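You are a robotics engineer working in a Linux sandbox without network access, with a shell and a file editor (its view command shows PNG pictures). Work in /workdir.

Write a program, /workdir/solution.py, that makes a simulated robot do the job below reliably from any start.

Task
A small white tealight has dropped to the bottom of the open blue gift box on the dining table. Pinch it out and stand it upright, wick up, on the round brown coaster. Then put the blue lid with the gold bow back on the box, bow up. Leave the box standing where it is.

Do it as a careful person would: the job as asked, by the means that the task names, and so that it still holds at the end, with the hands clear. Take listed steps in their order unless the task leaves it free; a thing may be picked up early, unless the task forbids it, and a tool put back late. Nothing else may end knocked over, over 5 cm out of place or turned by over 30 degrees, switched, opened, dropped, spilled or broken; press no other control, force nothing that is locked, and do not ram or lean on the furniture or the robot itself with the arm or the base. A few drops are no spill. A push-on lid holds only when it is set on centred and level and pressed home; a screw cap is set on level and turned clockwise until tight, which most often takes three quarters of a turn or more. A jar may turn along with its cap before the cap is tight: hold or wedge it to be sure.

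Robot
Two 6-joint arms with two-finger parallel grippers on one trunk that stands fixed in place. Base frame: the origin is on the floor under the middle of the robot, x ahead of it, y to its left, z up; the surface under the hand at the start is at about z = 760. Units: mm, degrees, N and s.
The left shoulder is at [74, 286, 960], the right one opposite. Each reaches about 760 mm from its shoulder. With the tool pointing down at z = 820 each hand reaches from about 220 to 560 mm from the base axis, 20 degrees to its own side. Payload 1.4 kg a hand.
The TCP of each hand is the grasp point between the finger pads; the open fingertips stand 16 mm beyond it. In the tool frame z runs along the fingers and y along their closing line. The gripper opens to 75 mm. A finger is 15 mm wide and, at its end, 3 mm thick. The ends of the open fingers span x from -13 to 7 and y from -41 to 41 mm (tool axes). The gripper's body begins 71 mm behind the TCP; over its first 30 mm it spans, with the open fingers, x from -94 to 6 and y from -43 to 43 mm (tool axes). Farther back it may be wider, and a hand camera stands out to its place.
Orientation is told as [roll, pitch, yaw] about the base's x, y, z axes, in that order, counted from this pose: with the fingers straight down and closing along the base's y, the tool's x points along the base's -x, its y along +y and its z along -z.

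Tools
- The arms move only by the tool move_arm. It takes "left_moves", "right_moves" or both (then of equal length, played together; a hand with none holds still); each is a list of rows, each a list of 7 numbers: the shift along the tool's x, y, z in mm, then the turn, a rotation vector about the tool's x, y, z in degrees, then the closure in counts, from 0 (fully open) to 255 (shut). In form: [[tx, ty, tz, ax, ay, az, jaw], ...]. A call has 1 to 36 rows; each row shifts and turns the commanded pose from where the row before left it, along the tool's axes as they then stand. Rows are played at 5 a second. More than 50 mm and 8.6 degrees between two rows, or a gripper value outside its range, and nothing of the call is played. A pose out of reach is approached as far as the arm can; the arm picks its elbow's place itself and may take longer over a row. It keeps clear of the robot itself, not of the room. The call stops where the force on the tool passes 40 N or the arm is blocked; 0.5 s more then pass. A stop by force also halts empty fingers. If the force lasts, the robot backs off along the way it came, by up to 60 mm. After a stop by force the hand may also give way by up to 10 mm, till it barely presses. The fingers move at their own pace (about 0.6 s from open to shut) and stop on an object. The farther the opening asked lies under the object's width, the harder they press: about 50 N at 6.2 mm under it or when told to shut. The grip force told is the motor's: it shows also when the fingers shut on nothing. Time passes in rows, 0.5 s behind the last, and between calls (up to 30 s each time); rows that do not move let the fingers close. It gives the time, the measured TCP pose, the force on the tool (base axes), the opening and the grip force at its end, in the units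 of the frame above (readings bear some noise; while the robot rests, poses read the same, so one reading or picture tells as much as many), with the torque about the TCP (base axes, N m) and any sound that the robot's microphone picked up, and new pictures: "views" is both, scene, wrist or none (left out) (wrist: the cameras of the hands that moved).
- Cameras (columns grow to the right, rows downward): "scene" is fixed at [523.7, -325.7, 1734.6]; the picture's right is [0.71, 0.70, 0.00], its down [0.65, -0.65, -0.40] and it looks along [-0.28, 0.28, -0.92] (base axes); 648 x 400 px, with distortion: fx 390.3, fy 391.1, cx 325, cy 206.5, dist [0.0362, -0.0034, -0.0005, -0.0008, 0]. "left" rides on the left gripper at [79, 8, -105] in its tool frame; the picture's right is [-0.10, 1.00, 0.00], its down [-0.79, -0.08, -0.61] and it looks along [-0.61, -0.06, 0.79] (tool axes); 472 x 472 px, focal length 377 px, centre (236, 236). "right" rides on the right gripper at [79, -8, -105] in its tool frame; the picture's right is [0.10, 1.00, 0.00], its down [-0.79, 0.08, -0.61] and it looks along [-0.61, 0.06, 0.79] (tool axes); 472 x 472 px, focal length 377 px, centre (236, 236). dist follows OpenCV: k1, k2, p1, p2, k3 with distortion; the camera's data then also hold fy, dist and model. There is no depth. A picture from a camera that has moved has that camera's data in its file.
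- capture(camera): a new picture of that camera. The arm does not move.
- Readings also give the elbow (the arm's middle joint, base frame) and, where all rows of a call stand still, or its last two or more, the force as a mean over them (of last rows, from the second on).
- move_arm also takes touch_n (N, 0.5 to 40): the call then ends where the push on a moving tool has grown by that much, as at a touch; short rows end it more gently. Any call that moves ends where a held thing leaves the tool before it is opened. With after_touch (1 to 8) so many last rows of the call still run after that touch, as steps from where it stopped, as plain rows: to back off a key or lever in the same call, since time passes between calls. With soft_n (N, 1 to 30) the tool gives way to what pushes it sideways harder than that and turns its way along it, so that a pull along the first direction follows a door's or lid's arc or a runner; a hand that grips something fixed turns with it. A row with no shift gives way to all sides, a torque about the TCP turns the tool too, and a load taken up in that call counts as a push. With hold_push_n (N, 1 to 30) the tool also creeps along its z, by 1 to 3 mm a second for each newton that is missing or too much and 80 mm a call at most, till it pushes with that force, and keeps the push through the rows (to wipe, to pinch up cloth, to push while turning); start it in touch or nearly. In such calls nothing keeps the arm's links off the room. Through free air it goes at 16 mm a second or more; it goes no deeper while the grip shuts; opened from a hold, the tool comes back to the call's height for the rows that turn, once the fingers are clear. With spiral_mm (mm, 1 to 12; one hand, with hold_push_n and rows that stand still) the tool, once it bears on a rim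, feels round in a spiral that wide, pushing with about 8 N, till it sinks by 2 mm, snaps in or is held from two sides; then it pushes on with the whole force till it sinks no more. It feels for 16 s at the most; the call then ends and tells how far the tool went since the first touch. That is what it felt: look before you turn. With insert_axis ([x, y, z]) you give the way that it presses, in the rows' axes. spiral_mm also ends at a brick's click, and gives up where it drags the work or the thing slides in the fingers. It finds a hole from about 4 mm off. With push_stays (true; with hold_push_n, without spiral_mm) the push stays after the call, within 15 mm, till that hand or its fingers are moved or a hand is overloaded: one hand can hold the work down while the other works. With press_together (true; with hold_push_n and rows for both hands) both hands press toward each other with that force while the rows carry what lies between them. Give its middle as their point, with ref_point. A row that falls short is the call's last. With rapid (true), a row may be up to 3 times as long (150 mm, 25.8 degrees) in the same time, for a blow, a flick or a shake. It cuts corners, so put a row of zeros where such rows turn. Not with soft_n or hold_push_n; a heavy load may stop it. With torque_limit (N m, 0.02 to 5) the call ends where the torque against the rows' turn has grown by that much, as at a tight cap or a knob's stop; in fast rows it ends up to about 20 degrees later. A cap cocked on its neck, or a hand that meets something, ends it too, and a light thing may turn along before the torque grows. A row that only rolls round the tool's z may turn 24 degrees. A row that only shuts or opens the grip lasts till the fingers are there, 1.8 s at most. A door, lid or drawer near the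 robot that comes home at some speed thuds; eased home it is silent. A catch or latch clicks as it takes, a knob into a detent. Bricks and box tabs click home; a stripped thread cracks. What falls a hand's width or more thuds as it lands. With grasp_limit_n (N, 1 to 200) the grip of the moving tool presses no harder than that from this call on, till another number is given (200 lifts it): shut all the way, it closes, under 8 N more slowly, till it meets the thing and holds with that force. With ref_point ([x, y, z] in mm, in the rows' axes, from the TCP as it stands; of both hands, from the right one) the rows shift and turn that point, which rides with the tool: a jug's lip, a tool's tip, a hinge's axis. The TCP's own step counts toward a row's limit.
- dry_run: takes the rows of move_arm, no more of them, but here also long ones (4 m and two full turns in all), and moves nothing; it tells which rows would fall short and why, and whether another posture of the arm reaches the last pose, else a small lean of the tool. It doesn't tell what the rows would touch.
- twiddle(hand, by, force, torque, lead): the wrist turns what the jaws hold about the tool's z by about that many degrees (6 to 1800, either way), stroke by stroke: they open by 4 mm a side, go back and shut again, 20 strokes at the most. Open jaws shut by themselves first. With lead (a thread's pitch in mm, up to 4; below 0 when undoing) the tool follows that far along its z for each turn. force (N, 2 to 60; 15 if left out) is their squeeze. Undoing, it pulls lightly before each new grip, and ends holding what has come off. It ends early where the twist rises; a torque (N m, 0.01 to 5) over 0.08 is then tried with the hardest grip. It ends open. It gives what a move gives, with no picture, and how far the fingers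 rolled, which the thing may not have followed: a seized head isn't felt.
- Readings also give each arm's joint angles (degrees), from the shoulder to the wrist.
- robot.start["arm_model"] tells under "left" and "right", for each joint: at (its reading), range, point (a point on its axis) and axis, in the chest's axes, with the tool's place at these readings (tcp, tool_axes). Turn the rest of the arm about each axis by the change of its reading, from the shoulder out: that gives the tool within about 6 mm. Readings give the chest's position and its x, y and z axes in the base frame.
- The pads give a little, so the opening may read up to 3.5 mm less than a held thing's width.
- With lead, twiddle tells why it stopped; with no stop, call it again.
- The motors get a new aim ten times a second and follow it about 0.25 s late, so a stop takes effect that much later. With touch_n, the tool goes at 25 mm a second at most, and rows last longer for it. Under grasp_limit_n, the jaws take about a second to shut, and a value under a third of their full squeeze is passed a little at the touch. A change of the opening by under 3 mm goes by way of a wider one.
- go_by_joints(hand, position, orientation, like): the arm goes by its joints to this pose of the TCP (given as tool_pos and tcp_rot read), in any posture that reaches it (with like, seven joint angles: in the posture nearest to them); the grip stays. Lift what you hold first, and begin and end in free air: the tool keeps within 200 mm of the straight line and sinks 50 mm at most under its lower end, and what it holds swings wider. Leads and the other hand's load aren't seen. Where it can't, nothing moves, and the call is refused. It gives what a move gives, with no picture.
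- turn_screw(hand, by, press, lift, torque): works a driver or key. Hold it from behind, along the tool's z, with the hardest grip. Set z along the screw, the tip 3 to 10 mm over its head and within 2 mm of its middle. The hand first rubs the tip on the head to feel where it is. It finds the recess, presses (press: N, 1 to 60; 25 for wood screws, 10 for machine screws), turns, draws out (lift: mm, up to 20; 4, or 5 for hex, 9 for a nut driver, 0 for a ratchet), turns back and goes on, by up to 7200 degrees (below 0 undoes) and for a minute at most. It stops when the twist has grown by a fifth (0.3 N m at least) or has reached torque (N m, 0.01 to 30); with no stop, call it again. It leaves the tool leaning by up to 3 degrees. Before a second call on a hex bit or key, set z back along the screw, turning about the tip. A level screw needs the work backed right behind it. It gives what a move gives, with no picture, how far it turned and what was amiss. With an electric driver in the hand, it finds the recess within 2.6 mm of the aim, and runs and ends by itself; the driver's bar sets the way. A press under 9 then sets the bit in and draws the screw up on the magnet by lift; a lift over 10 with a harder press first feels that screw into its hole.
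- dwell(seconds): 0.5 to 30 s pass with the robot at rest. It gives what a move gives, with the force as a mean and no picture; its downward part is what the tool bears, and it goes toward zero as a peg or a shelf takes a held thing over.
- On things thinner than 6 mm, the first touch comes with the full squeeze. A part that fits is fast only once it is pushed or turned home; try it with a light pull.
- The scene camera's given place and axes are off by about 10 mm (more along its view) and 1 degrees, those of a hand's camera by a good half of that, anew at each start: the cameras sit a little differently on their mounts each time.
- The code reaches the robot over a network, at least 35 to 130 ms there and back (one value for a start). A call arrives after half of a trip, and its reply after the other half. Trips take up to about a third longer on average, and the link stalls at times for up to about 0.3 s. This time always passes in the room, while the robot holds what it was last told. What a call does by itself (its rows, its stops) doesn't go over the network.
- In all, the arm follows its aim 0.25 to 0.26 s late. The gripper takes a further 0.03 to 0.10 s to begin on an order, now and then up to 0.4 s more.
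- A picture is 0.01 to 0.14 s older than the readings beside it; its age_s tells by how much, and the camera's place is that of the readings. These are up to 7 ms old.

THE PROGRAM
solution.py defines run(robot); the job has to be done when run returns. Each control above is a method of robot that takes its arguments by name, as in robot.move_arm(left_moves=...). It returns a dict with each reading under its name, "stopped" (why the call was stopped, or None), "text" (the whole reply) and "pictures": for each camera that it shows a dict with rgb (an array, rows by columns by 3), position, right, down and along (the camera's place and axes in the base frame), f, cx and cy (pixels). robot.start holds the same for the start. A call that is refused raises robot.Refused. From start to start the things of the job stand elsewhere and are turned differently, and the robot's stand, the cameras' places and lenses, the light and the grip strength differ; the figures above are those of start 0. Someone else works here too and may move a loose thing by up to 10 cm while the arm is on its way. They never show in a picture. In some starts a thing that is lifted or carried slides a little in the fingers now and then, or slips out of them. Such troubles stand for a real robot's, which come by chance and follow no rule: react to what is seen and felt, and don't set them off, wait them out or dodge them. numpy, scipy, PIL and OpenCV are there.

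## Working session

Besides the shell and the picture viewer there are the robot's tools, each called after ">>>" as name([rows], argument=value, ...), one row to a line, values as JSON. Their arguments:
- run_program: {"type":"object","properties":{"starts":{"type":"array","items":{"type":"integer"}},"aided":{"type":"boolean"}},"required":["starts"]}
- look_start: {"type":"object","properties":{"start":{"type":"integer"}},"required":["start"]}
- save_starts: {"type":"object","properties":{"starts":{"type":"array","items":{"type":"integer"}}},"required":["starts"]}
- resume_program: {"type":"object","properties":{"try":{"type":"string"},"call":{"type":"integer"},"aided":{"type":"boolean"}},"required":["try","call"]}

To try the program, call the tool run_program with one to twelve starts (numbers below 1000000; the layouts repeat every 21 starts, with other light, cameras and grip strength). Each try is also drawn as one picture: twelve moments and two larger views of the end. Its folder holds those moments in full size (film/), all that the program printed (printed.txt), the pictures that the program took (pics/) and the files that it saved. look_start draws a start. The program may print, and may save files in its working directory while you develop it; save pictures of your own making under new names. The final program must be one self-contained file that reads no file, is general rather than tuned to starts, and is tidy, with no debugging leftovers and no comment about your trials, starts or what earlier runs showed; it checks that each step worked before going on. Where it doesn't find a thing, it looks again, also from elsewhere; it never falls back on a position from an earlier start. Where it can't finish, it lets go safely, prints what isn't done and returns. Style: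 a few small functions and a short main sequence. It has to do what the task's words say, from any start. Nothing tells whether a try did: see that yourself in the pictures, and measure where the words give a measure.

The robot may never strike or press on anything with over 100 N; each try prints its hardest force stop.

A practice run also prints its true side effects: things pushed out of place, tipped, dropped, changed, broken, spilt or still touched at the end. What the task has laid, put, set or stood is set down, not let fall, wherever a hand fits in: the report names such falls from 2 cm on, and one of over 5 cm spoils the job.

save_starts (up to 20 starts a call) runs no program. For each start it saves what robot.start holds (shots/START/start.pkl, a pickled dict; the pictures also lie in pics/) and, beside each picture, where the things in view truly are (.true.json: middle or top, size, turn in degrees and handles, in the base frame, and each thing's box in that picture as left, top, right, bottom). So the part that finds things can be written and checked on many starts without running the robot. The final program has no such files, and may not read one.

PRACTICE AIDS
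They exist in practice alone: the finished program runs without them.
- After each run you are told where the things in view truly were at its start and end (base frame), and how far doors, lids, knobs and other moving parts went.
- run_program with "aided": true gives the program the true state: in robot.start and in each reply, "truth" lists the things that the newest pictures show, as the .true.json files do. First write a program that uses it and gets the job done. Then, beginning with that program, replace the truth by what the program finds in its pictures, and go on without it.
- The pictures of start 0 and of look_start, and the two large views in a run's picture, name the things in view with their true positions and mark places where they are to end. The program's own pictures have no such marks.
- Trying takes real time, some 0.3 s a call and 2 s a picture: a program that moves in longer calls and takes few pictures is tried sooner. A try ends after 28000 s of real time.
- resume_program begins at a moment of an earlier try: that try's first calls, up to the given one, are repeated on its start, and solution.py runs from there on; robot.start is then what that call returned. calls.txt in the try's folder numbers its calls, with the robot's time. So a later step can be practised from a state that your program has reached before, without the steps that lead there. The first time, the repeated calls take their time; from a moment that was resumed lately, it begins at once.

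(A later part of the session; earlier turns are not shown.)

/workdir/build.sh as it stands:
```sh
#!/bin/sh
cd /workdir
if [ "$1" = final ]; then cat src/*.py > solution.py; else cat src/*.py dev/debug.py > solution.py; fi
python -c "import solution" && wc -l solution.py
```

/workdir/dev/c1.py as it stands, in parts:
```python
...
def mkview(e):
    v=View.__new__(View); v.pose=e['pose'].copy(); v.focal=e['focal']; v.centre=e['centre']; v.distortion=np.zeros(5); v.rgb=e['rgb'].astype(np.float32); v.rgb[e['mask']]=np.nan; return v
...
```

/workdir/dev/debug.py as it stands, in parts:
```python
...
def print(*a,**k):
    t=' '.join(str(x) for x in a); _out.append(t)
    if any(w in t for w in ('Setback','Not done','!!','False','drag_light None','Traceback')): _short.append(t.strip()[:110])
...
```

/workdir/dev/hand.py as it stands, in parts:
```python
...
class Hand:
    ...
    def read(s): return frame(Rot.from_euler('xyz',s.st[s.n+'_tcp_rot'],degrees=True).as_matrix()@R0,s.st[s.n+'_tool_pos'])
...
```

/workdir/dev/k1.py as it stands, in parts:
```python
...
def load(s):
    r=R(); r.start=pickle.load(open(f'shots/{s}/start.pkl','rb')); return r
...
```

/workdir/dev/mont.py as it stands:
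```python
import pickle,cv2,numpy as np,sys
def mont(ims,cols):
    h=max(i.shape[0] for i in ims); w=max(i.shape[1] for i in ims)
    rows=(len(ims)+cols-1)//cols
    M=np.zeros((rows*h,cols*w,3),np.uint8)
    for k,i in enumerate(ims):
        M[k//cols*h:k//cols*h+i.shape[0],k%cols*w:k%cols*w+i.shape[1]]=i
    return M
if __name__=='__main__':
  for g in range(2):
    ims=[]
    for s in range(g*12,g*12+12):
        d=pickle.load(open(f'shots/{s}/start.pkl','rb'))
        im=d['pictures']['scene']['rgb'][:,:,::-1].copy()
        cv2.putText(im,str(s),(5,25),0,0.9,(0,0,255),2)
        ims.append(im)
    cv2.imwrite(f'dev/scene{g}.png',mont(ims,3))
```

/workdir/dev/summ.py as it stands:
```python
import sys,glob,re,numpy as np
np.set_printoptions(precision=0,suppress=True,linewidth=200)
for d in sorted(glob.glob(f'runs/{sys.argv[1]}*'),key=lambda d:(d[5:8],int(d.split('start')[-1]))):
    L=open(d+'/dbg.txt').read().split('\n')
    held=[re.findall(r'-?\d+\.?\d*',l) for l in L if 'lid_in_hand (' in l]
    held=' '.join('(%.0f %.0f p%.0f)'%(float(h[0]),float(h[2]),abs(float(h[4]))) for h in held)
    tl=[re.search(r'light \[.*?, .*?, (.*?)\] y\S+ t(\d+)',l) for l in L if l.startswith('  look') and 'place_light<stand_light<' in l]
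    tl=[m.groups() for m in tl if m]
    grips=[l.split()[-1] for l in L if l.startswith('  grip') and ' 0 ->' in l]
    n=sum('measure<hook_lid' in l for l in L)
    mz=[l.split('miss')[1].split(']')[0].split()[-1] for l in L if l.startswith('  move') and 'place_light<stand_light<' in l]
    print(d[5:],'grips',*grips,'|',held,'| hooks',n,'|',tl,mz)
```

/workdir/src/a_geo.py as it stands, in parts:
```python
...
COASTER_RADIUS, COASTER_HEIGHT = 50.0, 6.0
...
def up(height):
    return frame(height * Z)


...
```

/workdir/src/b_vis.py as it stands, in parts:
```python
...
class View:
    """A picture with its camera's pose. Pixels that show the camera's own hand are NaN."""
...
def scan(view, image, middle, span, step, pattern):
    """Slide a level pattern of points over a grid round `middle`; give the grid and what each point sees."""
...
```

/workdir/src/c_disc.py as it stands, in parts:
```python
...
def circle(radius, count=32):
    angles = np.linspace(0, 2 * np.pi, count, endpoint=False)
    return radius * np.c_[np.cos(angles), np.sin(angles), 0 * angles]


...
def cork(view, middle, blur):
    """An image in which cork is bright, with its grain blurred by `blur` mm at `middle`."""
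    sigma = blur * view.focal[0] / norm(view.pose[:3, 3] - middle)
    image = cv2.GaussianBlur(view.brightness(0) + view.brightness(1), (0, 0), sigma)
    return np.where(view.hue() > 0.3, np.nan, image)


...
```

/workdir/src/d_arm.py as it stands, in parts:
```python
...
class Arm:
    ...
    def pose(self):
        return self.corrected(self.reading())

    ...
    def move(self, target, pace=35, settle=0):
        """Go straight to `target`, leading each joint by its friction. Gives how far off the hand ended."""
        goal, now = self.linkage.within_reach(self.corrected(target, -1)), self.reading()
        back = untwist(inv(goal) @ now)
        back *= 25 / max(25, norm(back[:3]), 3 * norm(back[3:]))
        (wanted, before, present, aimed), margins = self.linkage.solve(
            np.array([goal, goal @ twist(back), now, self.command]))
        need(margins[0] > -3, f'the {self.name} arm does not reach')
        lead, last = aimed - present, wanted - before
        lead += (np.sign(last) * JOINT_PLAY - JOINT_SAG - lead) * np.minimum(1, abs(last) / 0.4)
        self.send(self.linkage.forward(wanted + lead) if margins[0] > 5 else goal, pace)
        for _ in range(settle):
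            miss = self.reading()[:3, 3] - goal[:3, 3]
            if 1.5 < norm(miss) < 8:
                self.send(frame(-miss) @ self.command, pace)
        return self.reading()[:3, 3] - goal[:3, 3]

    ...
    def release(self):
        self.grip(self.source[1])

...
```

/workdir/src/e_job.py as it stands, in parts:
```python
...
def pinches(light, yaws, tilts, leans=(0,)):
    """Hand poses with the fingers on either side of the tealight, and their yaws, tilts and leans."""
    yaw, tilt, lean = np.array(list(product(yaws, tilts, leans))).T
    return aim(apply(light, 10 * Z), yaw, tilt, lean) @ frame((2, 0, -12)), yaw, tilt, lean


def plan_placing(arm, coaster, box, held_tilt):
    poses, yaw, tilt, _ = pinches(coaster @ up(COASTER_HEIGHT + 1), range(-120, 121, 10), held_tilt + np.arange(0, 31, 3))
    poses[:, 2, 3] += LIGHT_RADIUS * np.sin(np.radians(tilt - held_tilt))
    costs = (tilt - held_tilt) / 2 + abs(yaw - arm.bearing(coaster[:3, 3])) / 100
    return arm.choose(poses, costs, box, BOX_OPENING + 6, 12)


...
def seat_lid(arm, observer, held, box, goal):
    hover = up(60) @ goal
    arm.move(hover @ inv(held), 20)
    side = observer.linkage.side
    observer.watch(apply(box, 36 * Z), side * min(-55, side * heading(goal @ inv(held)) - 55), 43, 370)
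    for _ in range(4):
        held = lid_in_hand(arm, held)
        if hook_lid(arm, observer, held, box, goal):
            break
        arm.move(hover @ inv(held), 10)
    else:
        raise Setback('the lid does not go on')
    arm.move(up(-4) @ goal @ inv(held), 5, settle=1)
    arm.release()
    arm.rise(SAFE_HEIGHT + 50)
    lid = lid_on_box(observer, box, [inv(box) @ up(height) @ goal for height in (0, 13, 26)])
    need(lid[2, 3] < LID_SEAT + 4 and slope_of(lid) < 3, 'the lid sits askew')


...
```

```bash
cd /workdir && cat > dev/miss.py <<'E'
import sys,glob,re,numpy as np
rows=[]
for pre in sys.argv[1:]:
  for f in sorted(glob.glob(f'runs/{pre}*/dbg.txt')):
    for l in open(f):
        m=re.match(r'\s+move (\w) (\S+) t=(\d+) \[(.*?)\] y(\S+) t(\S+) m(\S+) miss \[(.*?)\]',l)
        if m:
            miss=np.array(m[8].split(),float)
            rows.append((np.linalg.norm(miss),f.split('/')[1],m[1],m[2],m[3],m[4],m[5],m[6],m[7],miss))
rows.sort(key=lambda r:-r[0])
for r in rows[:40]: print('%.0f'%r[0],*r[1:])
print(len(rows),np.percentile([r[0] for r in rows],[50,90,99]))
E
python dev/miss.py 010 011
```

```text
25 011_start19 r travel<place_light<stand_light 31  645.2 -343.3  837.  -0 25 28 [ -8.6   1.5 -23.2]
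13 011_start18 r pinch_light<fetch_light<stand_light 25 524.  -24.2 784.  2 25 69 [ 3.9  3.8 12.1]
12 011_start21 r pinch_light<fetch_light<stand_light 25  458.4 -134.6  784.  -2 25 134 [ 4.5  1.9 11.5]
10 011_start21 r travel<pinch_light<fetch_light 52  467.4 -131.   878.4 89 30 65 [5.4 1.4 8.6]
10 011_start18 r seat_lid<shut_box<attempt 106 522.1 -22.5 936.1 7 46 108 [ -1.6  -0.5 -10. ]
10 011_start21 r travel<take_lid<shut_box 96 338.1 137.4 910.  116 40 25 [-0.7 -1.6 -9.7]
10 011_start18 r place_light<stand_light<attempt 65  573.5 -187.   780.5 10 33 128 [3.4 0.9 8.9]
9 011_start19 l park<survey<shut_box 54 323.2 346.5 953.1 -3 13 60 [5.3 0.6 7. ]
9 011_start24 l watch<survey<shut_box 87 444.9 -44.7 948.6 -42 28 31 [2.5 0.7 8.1]
7 011_start12 r watch<look_into_box<locate_light 18 500.9 -41.8 913.8 -3 18 17 [-4.3 -0.8  5.8]
7 011_start20 l travel<pinch_light<fetch_light 21 550.3 241.8 879.  -2 25 48 [ 2.7 -0.2  6.6]
7 011_start12 r travel<drag_light<fetch_light 34 556.6 -32.1 820.8 -3 35 34 [1.  1.4 6.9]
7 011_start25 r watch<light_stands<stand_light 42  570.7 -444.4  900.  -16 12 10 [ 2.9 -1.   6.2]
7 011_start21 r park<retreat<clear 129  289.1 -341.4  962.3 -0 16 44 [5.4 0.1 4.1]
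7 011_start27 l watch<survey<shut_box 51 433.6 -93.2 948.5 -45 28 10 [0.6 1.3 6.6]
6 011_start21 l park<survey<shut_box 88 298.3 328.3 954.2 -1 13 53 [ 5.5 -1.6  2.6]
6 011_start26 r park<retreat<clear 41  304.1 -338.5  958.5 2 18 59 [ 3.3 -2.1  4.9]
6 011_start24 l park<retreat<clear 125 278.5 326.4 956.1 5 11 32 [-3.  -4.6 -3. ]
6 011_start19 r watch<light_stands<stand_light 39  615.9 -335.3  900.  -4 20 16 [ 2.  -0.8  5.8]
6 011_start27 l park<retreat<clear 90 279.5 314.6 963.2 0 19 28 [-1.4  1.  -5.9]
6 011_start27 r travel<take_lid<shut_box 60 401.5  91.8 910.  61 30 36 [-0.9 -0.6 -6. ]
6 011_start24 l watch<survey<stand_light 11 451.9 -51.9 955.  -42 24 10 [ 4.8 -1.9  3.2]
6 011_start22 l watch<survey<stand_light 11 441.8 -92.3 942.  -46 32 31 [3.7 0.7 4.5]
6 011_start27 r travel<pinch_light<fetch_light 20  503.9 -153.8  879.  1 25 72 [2.5 1.2 5.1]
6 011_start20 l watch<shut_box<attempt 59 478.4 477.  945.5 23 16 22 [ 0.8 -0.2  5.7]
6 011_start19 r travel<place_light<stand_light 30  645.2 -343.3  910.  -0 25 6 [ 1.3 -1.   5.5]
6 011_start24 r travel<take_lid<shut_box 97 452.7 134.  910.  30 40 30 [-0.4 -0.2 -5.7]
6 011_start19 r park<retreat<clear 42  314.1 -331.8  955.9 -0 11 60 [-0.1 -2.5  5.1]
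6 011_start18 r travel<pinch_light<fetch_light 20 524.  -24.2 910.  2 25 33 [-2.1 -0.6 -5.2]
6 011_start25 l watch<survey<shut_box 53  467.4 -146.5  932.6 -63 36 12 [ 0.2 -0.8  5.5]
6 011_start19 r travel<take_lid<shut_box 61 434.2 140.8 843.  66 30 50 [-0.   1.1  5.4]
5 011_start22 r travel<pinch_light<fetch_light 20  508.9 -167.5  879.  -1 25 82 [3.4 0.9 4.1]
5 011_start12 r watch<look_into_box<look_at_light 19 500.1 -38.8 913.8 -3 18 19 [1.6 0.3 5.1]
5 011_start18 l watch<survey<shut_box 82 466.6  21.4 960.9 -34 20 17 [-2.6 -3.3  3.3]
5 011_start20 l travel<place_light<stand_light 31 513.5  17.5 910.  -30 28 15 [-2.4  1.8 -4.4]
5 011_start18 r watch<look_into_box<locate_light 29 505.1 -34.3 917.7 2 14 20 [1.1 2.2 4.7]
5 011_start20 l watch<look_into_box<locate_light 18 518.9 241.8 916.1 -2 18 29 [ 1.  -0.7  5.1]
5 011_start12 r watch<survey<stand_light 12 479.1 -58.2 965.1 30 16 11 [-2.   2.4  4.2]
5 011_start20 l place_light<stand_light<attempt 36 516.6  17.4 786.3 -30 28 43 [0.8 0.1 5. ]
5 011_start27 r park<survey<stand_light 8  288.7 -338.2  961.2 0 18 42 [4.3 0.2 2.6]
499 [2.61725047 4.72990484 9.86163394]
```

```bash
cd /workdir && python - <<'E'
p='src/d_arm.py'; s=open(p).read()
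s=s.replace("lead, last = aimed - present, wanted - before","lead, last = np.clip(aimed - present, -1, 1), wanted - before")
open(p,'w').write(s)
p='src/e_job.py'; s=open(p).read()
s=s.replace("""    arm.move(up(-4) @ goal @ inv(held), 5, settle=1)
    arm.release()""","""    arm.move(up(-4) @ goal @ inv(held), 5, settle=1)
    arm.move(up(2) @ arm.pose(), 5)
    arm.release()""")
s=s.replace("""    poses, yaw, tilt, _ = pinches(coaster @ up(COASTER_HEIGHT + 1), range(-120, 121, 10), held_tilt + np.arange(0, 31, 3))
""","""    light = coaster @ up(COASTER_HEIGHT + 1)
    poses, yaw, tilt, _ = pinches(light, range(-120, 121, 10), held_tilt + np.arange(0, 31, 3))
""")
open(p,'w').write(s)
E
./build.sh; awk 'length>120' src/*.py
```

```text
1029 solution.py
```

>>> run_program(starts=[40,41,42,43,44,45,46,47,48,49,50,51], aided=true)

```text
start 40: the program ran to its end; ended at 98 s after 80 calls; force stops 0; side effects: none; picture: runs/014_start40/film.png
truly, at the start (base frame, mm): tealight middle [520.0, -183.0, 772.0], turned -90.0 degrees; coaster top [635.0, -336.0, 766.0], turned -95.0 degrees; box lid middle [430.0, 125.0, 786.0], turned 68.0 degrees; gift box middle [520.0, -183.0, 808.0], turned -90.0 degrees; napkin ring middle [370.0, -303.0, 774.0], turned -90.0 degrees; coaster middle [635.0, -336.0, 763.0], turned -95.0 degrees
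truly, at the end (base frame, mm): tealight middle [636.0, -338.0, 774.0], turned -88.0 degrees; coaster top [635.0, -336.0, 766.0], turned -95.0 degrees; box lid middle [523.0, -180.0, 857.0], turned 2.0 degrees; gift box middle [524.0, -180.0, 808.0], turned -89.0 degrees; napkin ring middle [370.0, -303.0, 774.0], turned -90.0 degrees; coaster middle [635.0, -336.0, 763.0], turned -95.0 degrees

start 41: the program ran to its end; ended at 96 s after 84 calls; force stops 0; side effects: none; picture: runs/014_start41/film.png
truly, at the start (base frame, mm): tealight middle [570.0, 237.0, 772.0], turned -90.0 degrees; coaster top [530.0, 4.0, 766.0], turned -5.0 degrees; box lid middle [554.0, 503.0, 786.0], turned 23.0 degrees; gift box middle [570.0, 237.0, 808.0], turned -90.0 degrees; coaster middle [530.0, 4.0, 763.0], turned -5.0 degrees; napkin ring middle [420.0, 117.0, 774.0], turned -90.0 degrees
truly, at the end (base frame, mm): tealight middle [531.0, 6.0, 774.0], turned -118.0 degrees; coaster top [530.0, 4.0, 766.0], turned -5.0 degrees; box lid middle [571.0, 232.0, 857.0], turned 0.0 degrees; napkin ring middle [420.0, 117.0, 774.0], turned -90.0 degrees

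start 42: the program ran to its end; ended at 94 s after 78 calls; force stops 0; side effects: none; picture: runs/014_start42/film.png
truly, at the start (base frame, mm): tealight middle [470.0, -127.0, 772.0], turned -90.0 degrees; coaster top [329.0, -381.0, 766.0], turned 41.0 degrees; box lid middle [334.0, 157.0, 786.0], turned 117.0 degrees; gift box middle [470.0, -127.0, 808.0], turned -90.0 degrees; napkin ring middle [320.0, -247.0, 774.0], turned -90.0 degrees; coaster middle [329.0, -381.0, 763.0], turned 41.0 degrees
truly, at the end (base frame, mm): tealight middle [331.0, -380.0, 774.0], turned -109.0 degrees; coaster top [329.0, -381.0, 766.0], turned 41.0 degrees; box lid middle [471.0, -124.0, 857.0], turned 0.0 degrees; gift box middle [472.0, -124.0, 808.0], turned -90.0 degrees; napkin ring middle [320.0, -247.0, 774.0], turned -90.0 degrees; coaster middle [329.0, -381.0, 763.0], turned 41.0 degrees; jar lid middle [642.0, 400.0, 816.0], turned -10.0 degrees; small snowy fir tree middle [735.0, 274.0, 950.0], turned -115.0 degrees

start 43: the program ran to its end; ended at 92 s after 80 calls; force stops 0; side effects: none; picture: runs/014_start43/film.png
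truly, at the start (base frame, mm): tealight middle [520.0, -162.0, 772.0], turned -90.0 degrees; coaster top [570.0, -339.0, 766.0], turned 52.0 degrees; box lid middle [517.0, 78.0, 786.0], turned 38.0 degrees; gift box middle [520.0, -162.0, 808.0], turned -90.0 degrees; napkin ring middle [370.0, -282.0, 774.0], turned -90.0 degrees; coaster middle [570.0, -339.0, 763.0], turned 52.0 degrees
truly, at the end (base frame, mm): tealight middle [572.0, -338.0, 774.0], turned -89.0 degrees; coaster top [570.0, -339.0, 766.0], turned 52.0 degrees; box lid middle [524.0, -163.0, 857.0], turned 1.0 degrees; gift box middle [524.0, -162.0, 808.0], turned -89.0 degrees; napkin ring middle [370.0, -282.0, 774.0], turned -90.0 degrees; coaster middle [570.0, -339.0, 763.0], turned 52.0 degrees; jar lid middle [692.0, 400.0, 816.0], turned -10.0 degrees

start 44: the program ran to its end; ended at 90 s after 79 calls; force stops 0; side effects: none; picture: runs/014_start44/film.png
truly, at the start (base frame, mm): tealight middle [520.0, 162.0, 772.0], turned -90.0 degrees; coaster top [498.0, 6.0, 766.0], turned -14.0 degrees; box lid middle [452.0, 375.0, 786.0], turned -178.0 degrees; gift box middle [520.0, 162.0, 808.0], turned -90.0 degrees; napkin ring middle [370.0, 42.0, 774.0], turned -90.0 degrees; coaster middle [498.0, 6.0, 763.0], turned -14.0 degrees
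truly, at the end (base frame, mm): tealight middle [499.0, 2.0, 774.0], turned -131.0 degrees; coaster top [498.0, 6.0, 766.0], turned -14.0 degrees; box lid middle [521.0, 159.0, 857.0], turned 180.0 degrees; napkin ring middle [370.0, 42.0, 774.0], turned -90.0 degrees; coaster middle [498.0, 6.0, 763.0], turned -14.0 degrees; jar lid middle [692.0, 450.0, 816.0], turned -10.0 degrees

start 45: the program ran to its end; ended at 132 s after 113 calls; force stops 0; side effects: none; picture: runs/014_start45/film.png
truly, at the start (base frame, mm): tealight middle [520.0, -110.0, 772.0], turned -90.0 degrees; coaster top [589.0, -412.0, 766.0], turned -94.0 degrees; box lid middle [454.0, 143.0, 786.0], turned -23.0 degrees; gift box middle [520.0, -110.0, 808.0], turned -90.0 degrees; napkin ring middle [370.0, -230.0, 774.0], turned -90.0 degrees; coaster middle [589.0, -412.0, 763.0], turned -94.0 degrees
truly, at the end (base frame, mm): tealight middle [592.0, -409.0, 774.0], turned -103.0 degrees; coaster top [589.0, -412.0, 766.0], turned -94.0 degrees; box lid middle [522.0, -104.0, 857.0], turned 1.0 degrees; gift box middle [522.0, -105.0, 808.0], turned -89.0 degrees; napkin ring middle [370.0, -230.0, 774.0], turned -90.0 degrees; coaster middle [589.0, -412.0, 763.0], turned -94.0 degrees; jar lid middle [692.0, 450.0, 816.0], turned -10.0 degrees

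start 46: the program ran to its end; ended at 94 s after 82 calls; force stops 0; side effects: none; picture: runs/014_start46/film.png
truly, at the start (base frame, mm): tealight middle [520.0, -247.0, 772.0], turned -90.0 degrees; coaster top [571.0, -443.0, 766.0], turned -71.0 degrees; box lid middle [388.0, -48.0, 786.0], turned 89.0 degrees; gift box middle [520.0, -247.0, 808.0], turned -90.0 degrees; napkin ring middle [370.0, -367.0, 774.0], turned -90.0 degrees; coaster middle [571.0, -443.0, 763.0], turned -71.0 degrees
truly, at the end (base frame, mm): tealight middle [573.0, -445.0, 774.0], turned -109.0 degrees; coaster top [571.0, -443.0, 766.0], turned -71.0 degrees; box lid middle [522.0, -244.0, 857.0], turned 1.0 degrees; gift box middle [523.0, -244.0, 808.0], turned -89.0 degrees; napkin ring middle [370.0, -367.0, 774.0], turned -90.0 degrees; coaster middle [571.0, -443.0, 763.0], turned -71.0 degrees; jar lid middle [692.0, 400.0, 816.0], turned -10.0 degrees

start 47: the program ran to its end; ended at 89 s after 78 calls; force stops 0; side effects: none; picture: runs/014_start47/film.png
truly, at the start (base frame, mm): tealight middle [417.0, 0.0, 772.0], turned -90.0 degrees; coaster top [332.0, -233.0, 766.0], turned -38.0 degrees; box lid middle [345.0, 329.0, 786.0], turned -116.0 degrees; gift box middle [417.0, 0.0, 808.0], turned -90.0 degrees; napkin ring middle [267.0, -120.0, 774.0], turned -90.0 degrees; coaster middle [332.0, -233.0, 763.0], turned -38.0 degrees
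truly, at the end (base frame, mm): tealight middle [336.0, -232.0, 774.0], turned -80.0 degrees; coaster top [332.0, -233.0, 766.0], turned -38.0 degrees; box lid middle [420.0, 0.0, 857.0], turned 180.0 degrees; coaster middle [332.0, -233.0, 763.0], turned -38.0 degrees; napkin ring middle [267.0, -120.0, 774.0], turned -90.0 degrees; small snowy fir tree middle [735.0, 324.0, 950.0], turned -115.0 degrees

start 48: the program ran to its end; ended at 99 s after 80 calls; force stops 0; side effects: none; picture: runs/014_start48/film.png
truly, at the start (base frame, mm): tealight middle [520.0, -143.0, 772.0], turned -90.0 degrees; coaster top [561.0, -358.0, 766.0], turned 25.0 degrees; box lid middle [404.0, 117.0, 786.0], turned 60.0 degrees; gift box middle [520.0, -143.0, 808.0], turned -90.0 degrees; napkin ring middle [370.0, -263.0, 774.0], turned -90.0 degrees; coaster middle [561.0, -358.0, 763.0], turned 25.0 degrees
truly, at the end (base frame, mm): tealight middle [563.0, -355.0, 774.0], turned -100.0 degrees; coaster top [561.0, -358.0, 766.0], turned 25.0 degrees; box lid middle [524.0, -142.0, 857.0], turned 1.0 degrees; gift box middle [524.0, -141.0, 808.0], turned -89.0 degrees; napkin ring middle [370.0, -263.0, 774.0], turned -90.0 degrees; coaster middle [561.0, -358.0, 763.0], turned 25.0 degrees

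start 49: the program ran to its end; ended at 119 s after 102 calls; force stops 0; side effects: none; picture: runs/014_start49/film.png
truly, at the start (base frame, mm): tealight middle [470.0, 151.0, 772.0], turned -90.0 degrees; coaster top [404.0, -117.0, 766.0], turned 112.0 degrees; box lid middle [329.0, 377.0, 786.0], turned 39.0 degrees; gift box middle [470.0, 151.0, 808.0], turned -90.0 degrees; napkin ring middle [320.0, 31.0, 774.0], turned -90.0 degrees; coaster middle [404.0, -117.0, 763.0], turned 112.0 degrees
truly, at the end (base frame, mm): tealight middle [409.0, -121.0, 774.0], turned -49.0 degrees; coaster top [405.0, -118.0, 766.0], turned 112.0 degrees; box lid middle [473.0, 147.0, 857.0], turned -1.0 degrees; gift box middle [473.0, 147.0, 808.0], turned -91.0 degrees; coaster middle [405.0, -118.0, 763.0], turned 112.0 degrees; napkin ring middle [320.0, 31.0, 774.0], turned -90.0 degrees; small snowy fir tree middle [735.0, 324.0, 950.0], turned -115.0 degrees
pinch_light False; drag_light None

start 50: the program ran to its end; ended at 97 s after 87 calls; force stops 0; side effects: none; picture: runs/014_start50/film.png
truly, at the start (base frame, mm): tealight middle [470.0, -133.0, 772.0], turned -90.0 degrees; coaster top [418.0, -371.0, 766.0], turned -49.0 degrees; box lid middle [407.0, 178.0, 786.0], turned 169.0 degrees; gift box middle [470.0, -133.0, 808.0], turned -90.0 degrees; napkin ring middle [320.0, -253.0, 774.0], turned -90.0 degrees; coaster middle [418.0, -371.0, 763.0], turned -49.0 degrees
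truly, at the end (base frame, mm): tealight middle [422.0, -374.0, 774.0], turned -101.0 degrees; coaster top [418.0, -371.0, 766.0], turned -49.0 degrees; box lid middle [478.0, -134.0, 857.0], turned 91.0 degrees; gift box middle [478.0, -134.0, 808.0], turned -90.0 degrees; napkin ring middle [320.0, -253.0, 774.0], turned -90.0 degrees; coaster middle [418.0, -371.0, 763.0], turned -49.0 degrees; jar lid middle [642.0, 450.0, 816.0], turned -10.0 degrees; small snowy fir tree middle [735.0, 324.0, 950.0], turned -115.0 degrees
hook_lid False

start 51: the program ran to its end; ended at 131 s after 112 calls; force stops 0; side effects: none; picture: runs/014_start51/film.png
truly, at the start (base frame, mm): tealight middle [470.0, -57.0, 772.0], turned -90.0 degrees; coaster top [329.0, -302.0, 766.0], turned -96.0 degrees; box lid middle [343.0, 191.0, 786.0], turned -13.0 degrees; gift box middle [470.0, -57.0, 808.0], turned -90.0 degrees; napkin ring middle [320.0, -177.0, 774.0], turned -90.0 degrees; coaster middle [329.0, -302.0, 763.0], turned -96.0 degrees
truly, at the end (base frame, mm): tealight middle [330.0, -302.0, 774.0], turned -88.0 degrees; coaster top [329.0, -302.0, 766.0], turned -96.0 degrees; box lid middle [475.0, -63.0, 857.0], turned -1.0 degrees; gift box middle [475.0, -62.0, 808.0], turned -90.0 degrees; coaster middle [329.0, -302.0, 763.0], turned -96.0 degrees; napkin ring middle [320.0, -177.0, 774.0], turned -90.0 degrees; jar lid middle [642.0, 450.0, 816.0], turned -10.0 degrees; small snowy fir tree middle [735.0, 324.0, 950.0], turned -115.0 degrees
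Setback: the coaster has gone
```

```bash
cd /workdir; grep -n "place_light\|Setback\|coaster" runs/014_start51/dbg.txt | cut -c1-250; python dev/summ.py 014; cat dev/looks.py
```

```text
14:    find_coaster [ 320.8 -311.7  760. ] y-0.0 s0.0
31:  move r watch<place_light<stand_light t=30 [ 235.2 -334.6  903.1] y15 t25 m11 miss [0.2 3.  3.3] w 36.5
32:  look 4 r watch<place_light<stand_light mount 1.00 light [252.0, -324.0, 893.0] y-75.0 t3 | x lid [343.0, 191.0, 786.0] y-13.0 t0 | t box [470.0, -57.0, 808.0] y-90.0 t0 | aster [329.0, -302.0, 763.0] y-96.0 t0
33:    find_coaster [ 310.8 -305.4  760. ] y-0.0 s0.0
34:  move r travel<place_light<stand_light t=31 [ 303.9 -305.4  910. ] y-0 t25 m39 miss [-2.1  1.5  0.1] w 36.5
35:  move r travel<place_light<stand_light t=32 [ 303.9 -305.4  837. ] y-0 t25 m39 miss [-1.3  0.8  0.1] w 36.5
36:  look 5 r place_light<stand_light<attempt mount 1.00 light [319.0, -295.0, 825.0] y-89.0 t2 | x lid [343.0, 191.0, 786.0] y-13.0 t0 | t box [470.0, -57.0, 808.0] y-90.0 t0 | aster [329.0, -302.0, 763.0] y-96.0 t0
37:    find_coaster None
38:Setback: the coaster has gone
55:    find_coaster [ 319.2 -313.3  760. ] y-0.0 s0.0
72:  move r watch<place_light<stand_light t=73 [ 234.  -336.2  903.4] y15 t25 m11 miss [ 4.7 -0.1  1.5] w 36.5
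73:  look 10 r watch<place_light<stand_light mount 1.00 light [257.0, -328.0, 893.0] y-73.0 t3 | x lid [343.0, 191.0, 786.0] y-13.0 t0 | t box [470.0, -57.0, 808.0] y-90.0 t0 | aster [329.0, -302.0, 763.0] y-96.0 t0
74:    find_coaster [ 310.4 -305.8  760. ] y-0.0 s0.0
75:  move r travel<place_light<stand_light t=74 [ 303.6 -305.8  910. ] y-0 t25 m39 miss [-0.1  0.8 -2.3] w 36.5
76:  move r travel<place_light<stand_light t=76 [ 303.6 -305.8  837. ] y-0 t25 m39 miss [1.6 0.  0.1] w 36.5
77:  look 11 r place_light<stand_light<attempt mount 1.00 light [324.0, -296.0, 826.0] y-87.0 t1 | x lid [343.0, 191.0, 786.0] y-13.0 t0 | t box [470.0, -57.0, 808.0] y-90.0 t0 | aster [329.0, -302.0, 763.0] y-96.0 t0
78:    find_coaster [ 307.9 -310.8  760. ] y-0.0 s0.0
79:    measure_coaster [ 316.6 -310.2  753.5] y-0.0 s0.0
80:  move r place_light<stand_light<attempt t=78 [ 309.7 -310.2  795.5] y-0 t25 m46 miss [ 0.2 -0.4 -0. ] w 36.5
81:  move r place_light<stand_light<attempt t=79 [ 309.7 -310.2  780.5] y-0 t25 m46 miss [ 0.9 -1.2  4.6] w 36.5
85:    find_coaster [ 310.7 -308.2  760. ] y-0.0 s0.0
014_start40 grips 36.5 16.5 | (16 44 p30) (16 45 p30) | hooks 5 | [('806.0', '3')] ['-1.', '0.6']
014_start41 grips 36.3 16.5 | (20 42 p35) (20 42 p35) | hooks 5 | [('825.0', '3')] ['-3.3', '6.4']
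014_start42 grips 36.5 16.4 | (23 41 p40) (23 40 p40) | hooks 5 | [('826.0', '1')] ['0.7', '4.4']
014_start43 grips 36.5 16.2 | (25 39 p40) (25 40 p40) | hooks 5 | [('829.0', '0')] ['0.6', '3.7']
014_start44 grips 36.6 15.1 | (16 47 p25) (15 46 p25) | hooks 5 | [('822.0', '2')] ['-1.2', '3.4']
014_start45 grips 36.4 15.1 16.6 | (16 45 p25) (15 45 p25) (15 45 p25) (25 39 p40) (24 40 p40) | hooks 6 | [('827.0', '0')] ['1.2', '4.3']
014_start46 grips 36.7 15.2 | (15 45 p25) (15 46 p25) | hooks 5 | [('825.0', '2')] ['-0.2', '1.4']
014_start47 grips 36.7 17.0 | (14 46 p25) (15 46 p26) | hooks 5 | [('827.0', '0')] ['-0.8', '2.3']
014_start48 grips 36.3 16.3 | (18 43 p30) (18 43 p30) | hooks 5 | [('826.0', '2')] ['0.2', '5.5']
014_start49 grips 37.2 15.3 | (15 49 p24) (15 49 p24) | hooks 5 | [('823.0', '5')] ['0.8', '5.6']
014_start50 grips 36.6 16.6 | (38 33 p54) (36 33 p55) (37 32 p54) | hooks 10 | [('825.0', '2')] ['-0.2', '1.5']
014_start51 grips 36.5 36.5 36.5 16.3 | (25 38 p40) (25 38 p40) | hooks 6 | [('825.0', '2'), ('826.0', '1')] ['-0.', '4.6']
import sys,pickle,glob; sys.path.insert(0,'dev')
from mont import *
ims=[]
for spec in sys.argv[1:]:
    run,ns=spec.split(':'); L=pickle.load(open(glob.glob(f'runs/{run}/log.pkl')[0],'rb'))
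    for n in ns.split(','):
        im=L[int(n)]['rgb'][::-1,::-1,::-1].copy(); cv2.putText(im,f'{run} {n}',(5,20),0,0.6,(0,0,255),2); ims.append(im)
cv2.imwrite('dev/w.png',mont(ims,min(4,len(ims))))
```

```bash
cd /workdir && python dev/looks.py 014_start51:4,5,11,12; cat dev/c1.py | head -40
```

```text
import sys,time,glob,re,pickle; sys.path.insert(0,'dev')
exec(''.join(open(f).read() for f in sorted(glob.glob('src/*.py'))))
np.set_printoptions(precision=1,suppress=True,linewidth=200)
from mont import mont
def mkview(e):
    v=View.__new__(View); v.pose=e['pose'].copy(); v.focal=e['focal']; v.centre=e['centre']; v.distortion=np.zeros(5); v.rgb=e['rgb'].astype(np.float32); v.rgb[e['mask']]=np.nan; return v
def looktruth(run,n):
    for l in open(run+'/printed.txt'):
        if l.startswith('  look %d '%n):
            return {k:np.array(eval(v)) for k,v in re.findall(r'(light|lid|box|aster) (\[.*?\])',l)}
def coaster_edges(eye):
    out=circle(1,48)
    rows=np.c_[COASTER_RADIUS*out+COASTER_HEIGHT*Z,np.cross(Z,out),out,np.zeros(len(out))]
    return rows
if __name__=='__main__':
  ims=[]
  for run in sorted(glob.glob('runs/010_*')+glob.glob('runs/009_*')):
    L=pickle.load(open(run+'/log.pkl','rb'))
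    for n,e in enumerate(L):
        if 'place_light' in e['who']:
            v=mkview(e); T=looktruth(run,n); nominal=apply(e['tool'],[-2,0,12])
            d=T['aster']-3*Z-T['light']
            guess=np.r_[(nominal+d)[:2],760]
            c=find_coaster(v,guess,100)
            grain=float(sys.argv[1])*v.focal[0]/norm(v.pose[:3,3]-guess)
            cork=cv2.GaussianBlur(v.brightness(0)+v.brightness(1),(0,0),grain)
            sh,p=fit(v,c,coaster_edges,float(sys.argv[2])*cork,(10,1),(10,6,4,3))
            R=spin(-heading(e['tool']))[:3,:3]
            print(run[5:],e['who'][:5],'t%.0f'%tilt_of(e['tool']),'disc',R@(c[:3,3]-nominal-d),'fit',R@(p[:3,3]-nominal-d),'%.2f'%sh,'s%.1f'%slope_of(p))
            im=e['rgb'][:,:,::-1].copy()
            for q in v.pixels(apply(p,circle(50,48)+6*Z)): cv2.circle(im,tuple(int(round(x)) for x in q),1,(255,0,0),-1)
            ims.append(im[::-1,::-1][200:])
  cv2.imwrite('dev/w.png',mont(ims[:20],4))
```

View /workdir/dev/w.png

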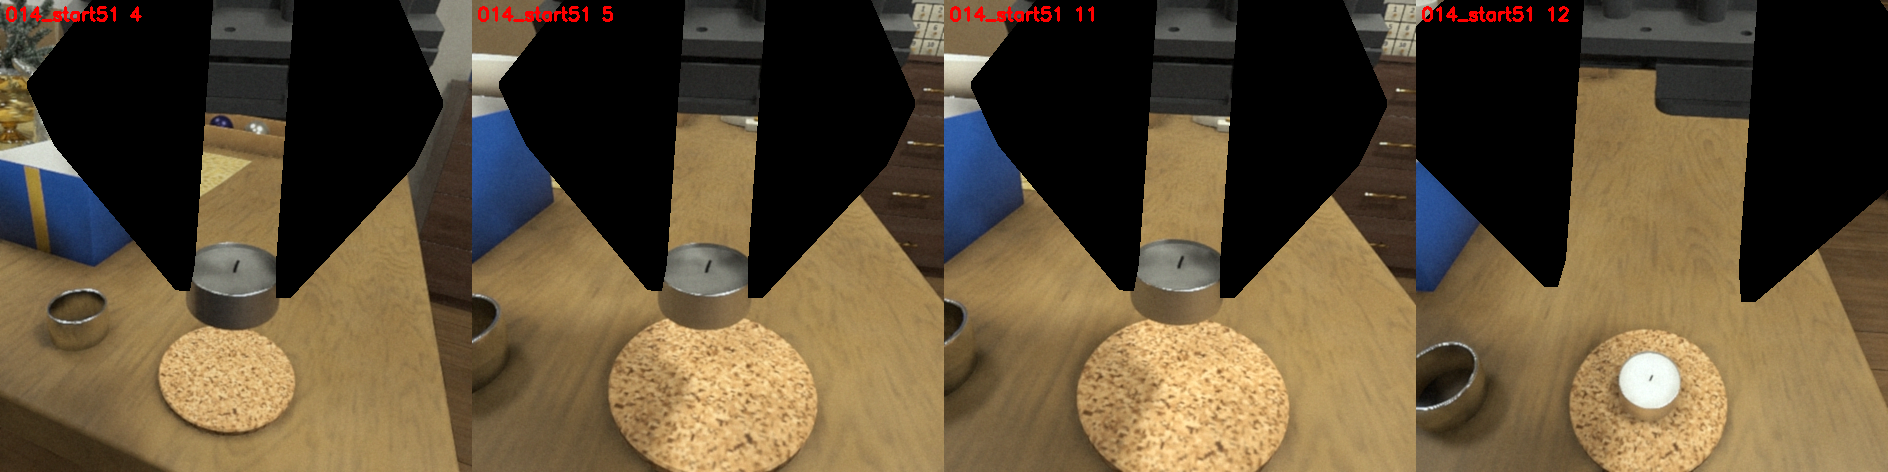

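```bash
cd /workdir && cat > dev/c2.py <<'E'
import sys; sys.path.insert(0,'dev')
from c1 import *
def truth(run,n):
    import os
    f=run+'/dbg.txt' if os.path.exists(run+'/dbg.txt') else run+'/printed.txt'
    for l in open(f):
        if l.startswith('  look %d '%n):
            return {k:np.array(eval(v)) for k,v in re.findall(r'(light|lid|box|aster) (\[.*?\])',l)}
def scores(view,image,middle,span,height,radii,contrast,mode):
    step=2.5
    pattern = np.array([circle(radius) for radius in radii])
    spots, (core, rim, beyond) = scan(view, image, middle + height * Z, span, step, pattern)
    if mode==0: falls = np.clip((rim - beyond - abs(core - rim)) / contrast, -1, 1)
    if mode==1: falls = np.clip((np.minimum(rim,core) - beyond ) / contrast, -1, 1)
    if mode==2: falls = np.clip((rim - beyond - 0.5*abs(core - rim)) / contrast, -1, 1)
    return spots,np.nansum(falls, 0) / np.maximum(np.isfinite(falls).sum(0), 0.7 * len(falls))
if __name__=='__main__':
  res=[]
  for run in sorted(glob.glob('runs/01[0-9]_*')):
    try: L=pickle.load(open(run+'/log.pkl','rb'))
    except Exception: continue
    for n,e in enumerate(L):
        if 'place_light' in e['who'] or 'light_stands' in e['who']:
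            v=mkview(e); T=truth(run,n)
            if 'aster' not in T: continue
            c=T['aster']*[1,1,0]+760*Z
            row=[]
            for blur,mode in ((2,0),(3,0),(2,2),(3,2),(2,1)):
                sp,s=scores(v,cork(v,c,blur),c,150,6,(36,44,56),0.2,mode)
                d=norm((sp-c)[:,:2],axis=1); row+= [s[d<35].max(), s[d>60].max()]
            res.append((run[5:],n,e['who'][:11],row))
  A=np.array([r[3] for r in res]); np.set_printoptions(precision=2)
  for r in sorted(res,key=lambda r:r[3][0])[:12]: print(*r[:3],np.array(r[3]))
  print(len(A),'min',A.min(0)[::2],'p5',np.percentile(A,5,axis=0)[::2],'false max',A.max(0)[1::2])
E
python dev/c2.py
```

```text
014_start46 6 watch<light [0.21 0.61 0.25 0.72 0.36 0.74 0.38 0.8  0.46 0.67]
011_start25 8 watch<light [0.24 0.73 0.18 0.75 0.35 0.8  0.28 0.83 0.3  0.73]
014_start41 6 watch<light [0.56 0.28 0.6  0.3  0.64 0.37 0.71 0.37 0.61 0.41]
014_start51 5 place_light [0.67 0.45 0.7  0.5  0.78 0.57 0.78 0.58 0.9  0.67]
014_start45 4 watch<place [0.71 0.35 0.74 0.41 0.77 0.46 0.83 0.49 0.93 0.46]
010_start14 4 watch<place [0.73 0.39 0.68 0.38 0.8  0.51 0.81 0.5  0.94 0.6 ]
014_start43 4 watch<place [0.73 0.31 0.71 0.33 0.78 0.44 0.82 0.41 0.93 0.5 ]
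014_start41 4 watch<place [0.73 0.31 0.74 0.25 0.84 0.44 0.9  0.36 0.96 0.43]
014_start44 4 watch<place [0.74 0.34 0.76 0.29 0.78 0.42 0.85 0.39 0.93 0.43]
010_start16 8 watch<place [0.74 0.34 0.74 0.33 0.79 0.35 0.8  0.38 0.94 0.38]
011_start19 5 place_light [0.76 0.23 0.67 0.24 0.79 0.32 0.69 0.29 0.77 0.26]
011_start25 6 watch<place [0.78 0.34 0.77 0.37 0.86 0.41 0.86 0.41 0.91 0.45]
114 min [0.21 0.18 0.35 0.28 0.3 ] p5 [0.73 0.7  0.78 0.8  0.84] false max [0.73 0.75 0.8  0.83 0.78]
```

```bash
cd /workdir && python dev/looks.py 014_start46:6 011_start25:8 014_start41:6 014_start45:4 010_start14:4 011_start19:5 014_start43:4 014_start41:4; grep -n -A2 "look 6 " runs/014_start46/dbg.txt | cut -c1-250;  grep -n -A2 "look 8 " runs/011_start25/dbg.txt | cut -c1-250; grep -n -A6 "look 6 " runs/014_start41/dbg.txt | cut -c1-250
```

```text
43:  look 6 r watch<light_stands<stand_light mount 1.00 light [573.0, -445.0, 774.0] y-109.0 t0 | x lid [388.0, -48.0, 786.0] y89.0 t0 | t box [520.0, -247.0, 808.0] y-90.0 t0 | aster [571.0, -443.0, 763.0] y-71.0 t0
44-    find_coaster [ 624.6 -460.9  760. ] y-0.0 s0.0
45-    find_light [ 629.8 -461.4  766. ] y-0.0 s0.0
51:  look 8 r watch<light_stands<stand_light mount 0.98 light [571.0, -446.0, 774.0] y-108.0 t0 | x lid [388.0, -48.0, 786.0] y89.0 t0 | t box [520.0, -247.0, 808.0] y-90.0 t0 | aster [571.0, -443.0, 763.0] y-70.0 t0
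52-    find_coaster [ 627.1 -464.5  760. ] y-0.0 s0.0
53-    find_light [ 632.5 -467.7  766. ] y-0.0 s0.0
43:  look 6 l watch<light_stands<stand_light mount 1.00 light [531.0, 6.0, 774.0] y-118.0 t0 | x lid [554.0, 503.0, 786.0] y23.0 t0 | t box [570.0, 237.0, 808.0] y-90.0 t0 | aster [530.0, 4.0, 763.0] y-5.0 t0
44-    find_coaster None
45-  move l watch<light_stands<stand_light t=42 [489.8  25.4 900. ] y13 t16 m11 miss [ 0.  -2.1  4. ] w 75.0
46-  look 7 l watch<light_stands<stand_light mount 1.00 light [531.0, 6.0, 774.0] y-118.0 t0 | x lid [554.0, 503.0, 786.0] y23.0 t0 | t box [570.0, 237.0, 808.0] y-90.0 t0 | aster [530.0, 4.0, 763.0] y-5.0 t0
47-    find_coaster [524.1  15.1 760. ] y-0.0 s0.0
48-    find_light [526.6  17.9 766. ] y-0.0 s0.0
49-    shows_wick True
```

View /workdir/dev/w.png

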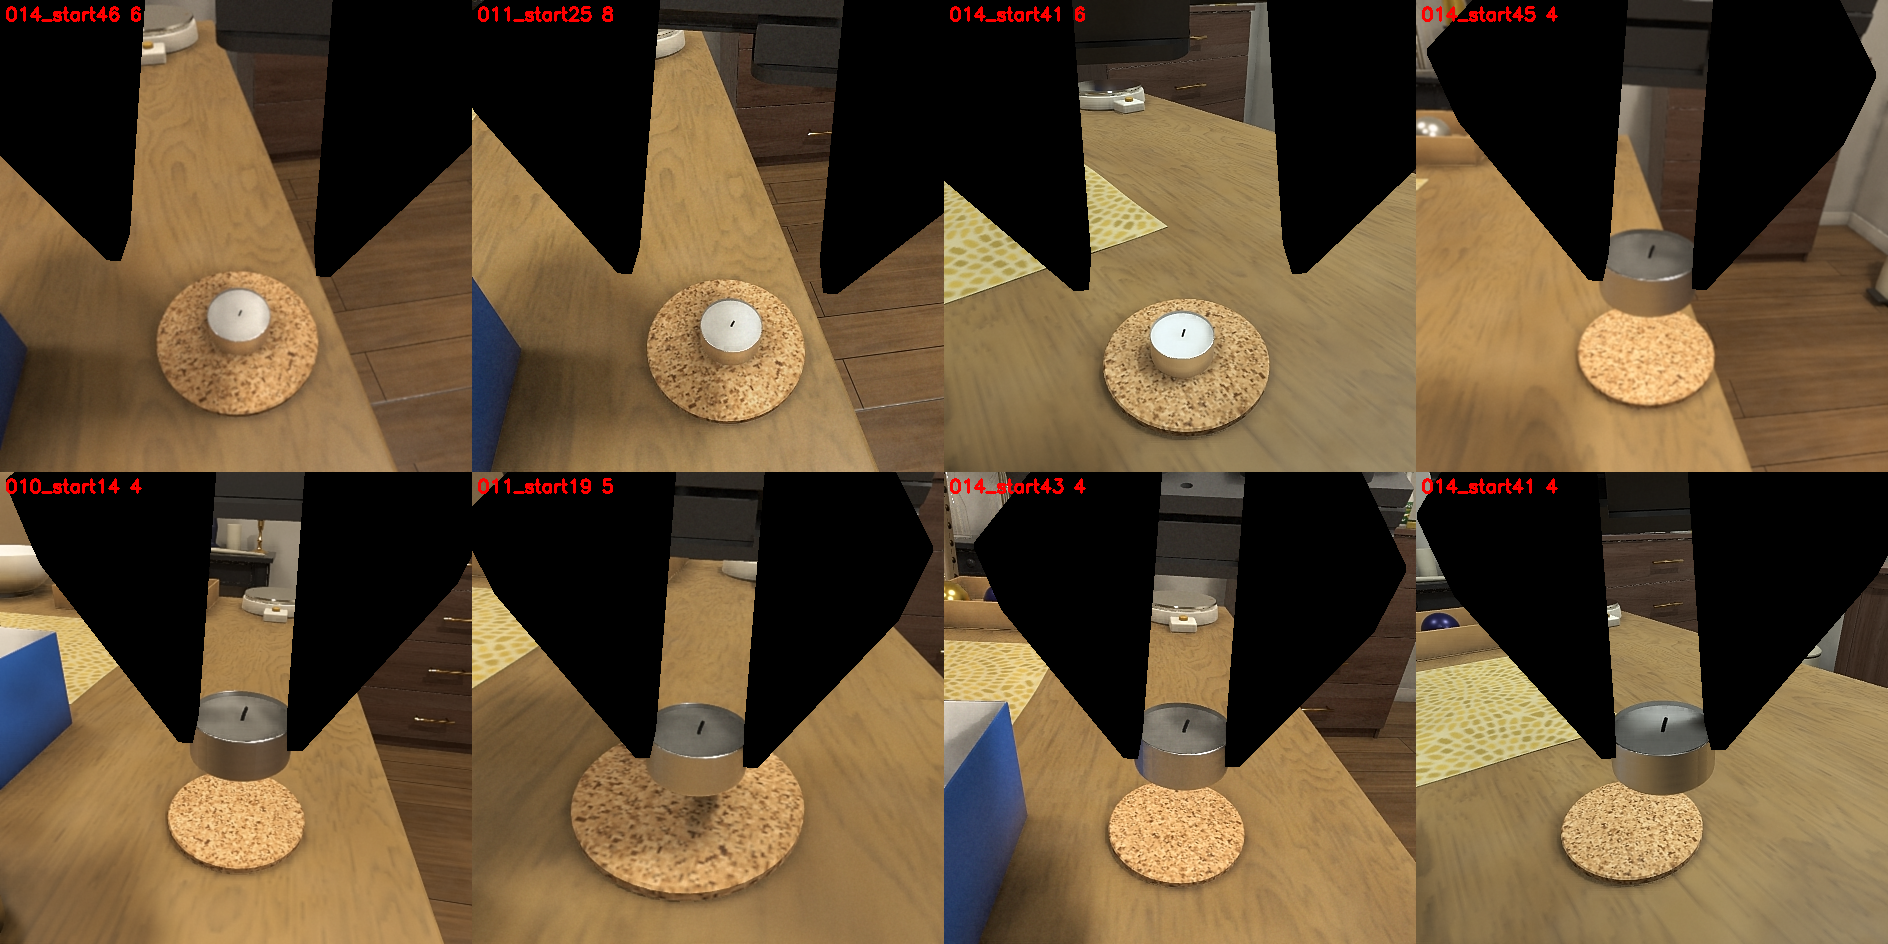

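```bash
cd /workdir && cat > dev/c3.py <<'E'
import sys; sys.path.insert(0,'dev')
from c2 import *
import json
np.set_printoptions(precision=2)
modes=((2,0),(3,0),(2,2),(3,2))
T_,F_=[],[]
for run in sorted(glob.glob('runs/01[14]_*')):
    L=pickle.load(open(run+'/log.pkl','rb'))
    C=truth(run,0)
    for n,e in enumerate(L):
        if 'lid_on_box' in e['who'] or 'lid_in_hand' in e['who']: continue
        v=mkview(e); 
        ray=v.pose[:3,:3]@np.array([0,-0.3,1.]); 
        if ray[2]>-0.2: continue
        mid=v.pose[:3,3]+ray*(760-v.pose[2,3])/ray[2]
        T=truth(run,n)
        row=[]
        for blur,mode in modes:
            sp,s=scores(v,cork(v,mid,blur),mid,200,6,(36,44,56),0.2,mode)
            if 'aster' in T: s=s[norm((sp-T['aster'])[:,:2],axis=1)>120]
            row.append(s.max())
        F_.append((row,run,n,e['who']))
A=np.array([f[0] for f in F_]); print('hand false',len(A),np.percentile(A,[50,95,99,100],axis=0))
for f in sorted(F_,key=lambda f:-f[0][0])[:6]: print(np.array(f[0]),*f[1:])
rows=[]
for d in sorted(glob.glob('shots/*')):
    st=pickle.load(open(d+'/start.pkl','rb')); v=View(st['pictures']['scene'])
    tj=json.load(open(glob.glob(d+'/pics/*scene.true.json')[0])); tj=tj['things'] if isinstance(tj,dict) and 'things' in tj else tj
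    c=[x for x in tj if x['name']=='coaster' and 'centre' in x]
    if not c: continue
    c=np.array(c[0]['centre']); mid=np.array([480,0,760.]); row=[]
    for blur,mode in modes:
        sp,s=scores(v,cork(v,mid,blur),mid,(260,600),6,(36,44,56),0.2,mode); dd=norm((sp-c)[:,:2],axis=1)
        row+=[s[dd<50].max(),s[dd>70].max()]
    rows.append(row)
A=np.array(rows); print('scene true',np.percentile(A[:,::2],[0,10,25,50],axis=0),'false',np.percentile(A[:,1::2],[50,90,100],axis=0))
E
python dev/c3.py
```

```text
hand false 373 [[0.38 0.38 0.44 0.43]
 [0.56 0.57 0.62 0.65]
 [0.61 0.66 0.72 0.75]
 [0.71 0.7  0.81 0.8 ]]
[0.71 0.7  0.81 0.78] runs/011_start20 3 watch<look_into_box<look_at_light
[0.67 0.66 0.71 0.72] runs/014_start41 0 watch<survey<stand_light
[0.65 0.67 0.78 0.78] runs/011_start20 2 watch<look_into_box<locate_light
[0.63 0.59 0.64 0.64] runs/014_start41 2 watch<look_into_box<locate_light
[0.6  0.6  0.71 0.69] runs/011_start26 5 place_light<stand_light<attempt
[0.6  0.63 0.62 0.67] runs/011_start26 0 watch<survey<stand_light
scene true [[0.57 0.55 0.66 0.65]
 [0.85 0.83 0.9  0.88]
 [0.97 0.96 1.   0.99]
 [0.99 0.99 1.   1.  ]] false [[0.51 0.53 0.6  0.62]
 [0.56 0.6  0.67 0.69]
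 [0.61 0.64 0.73 0.76]]
```

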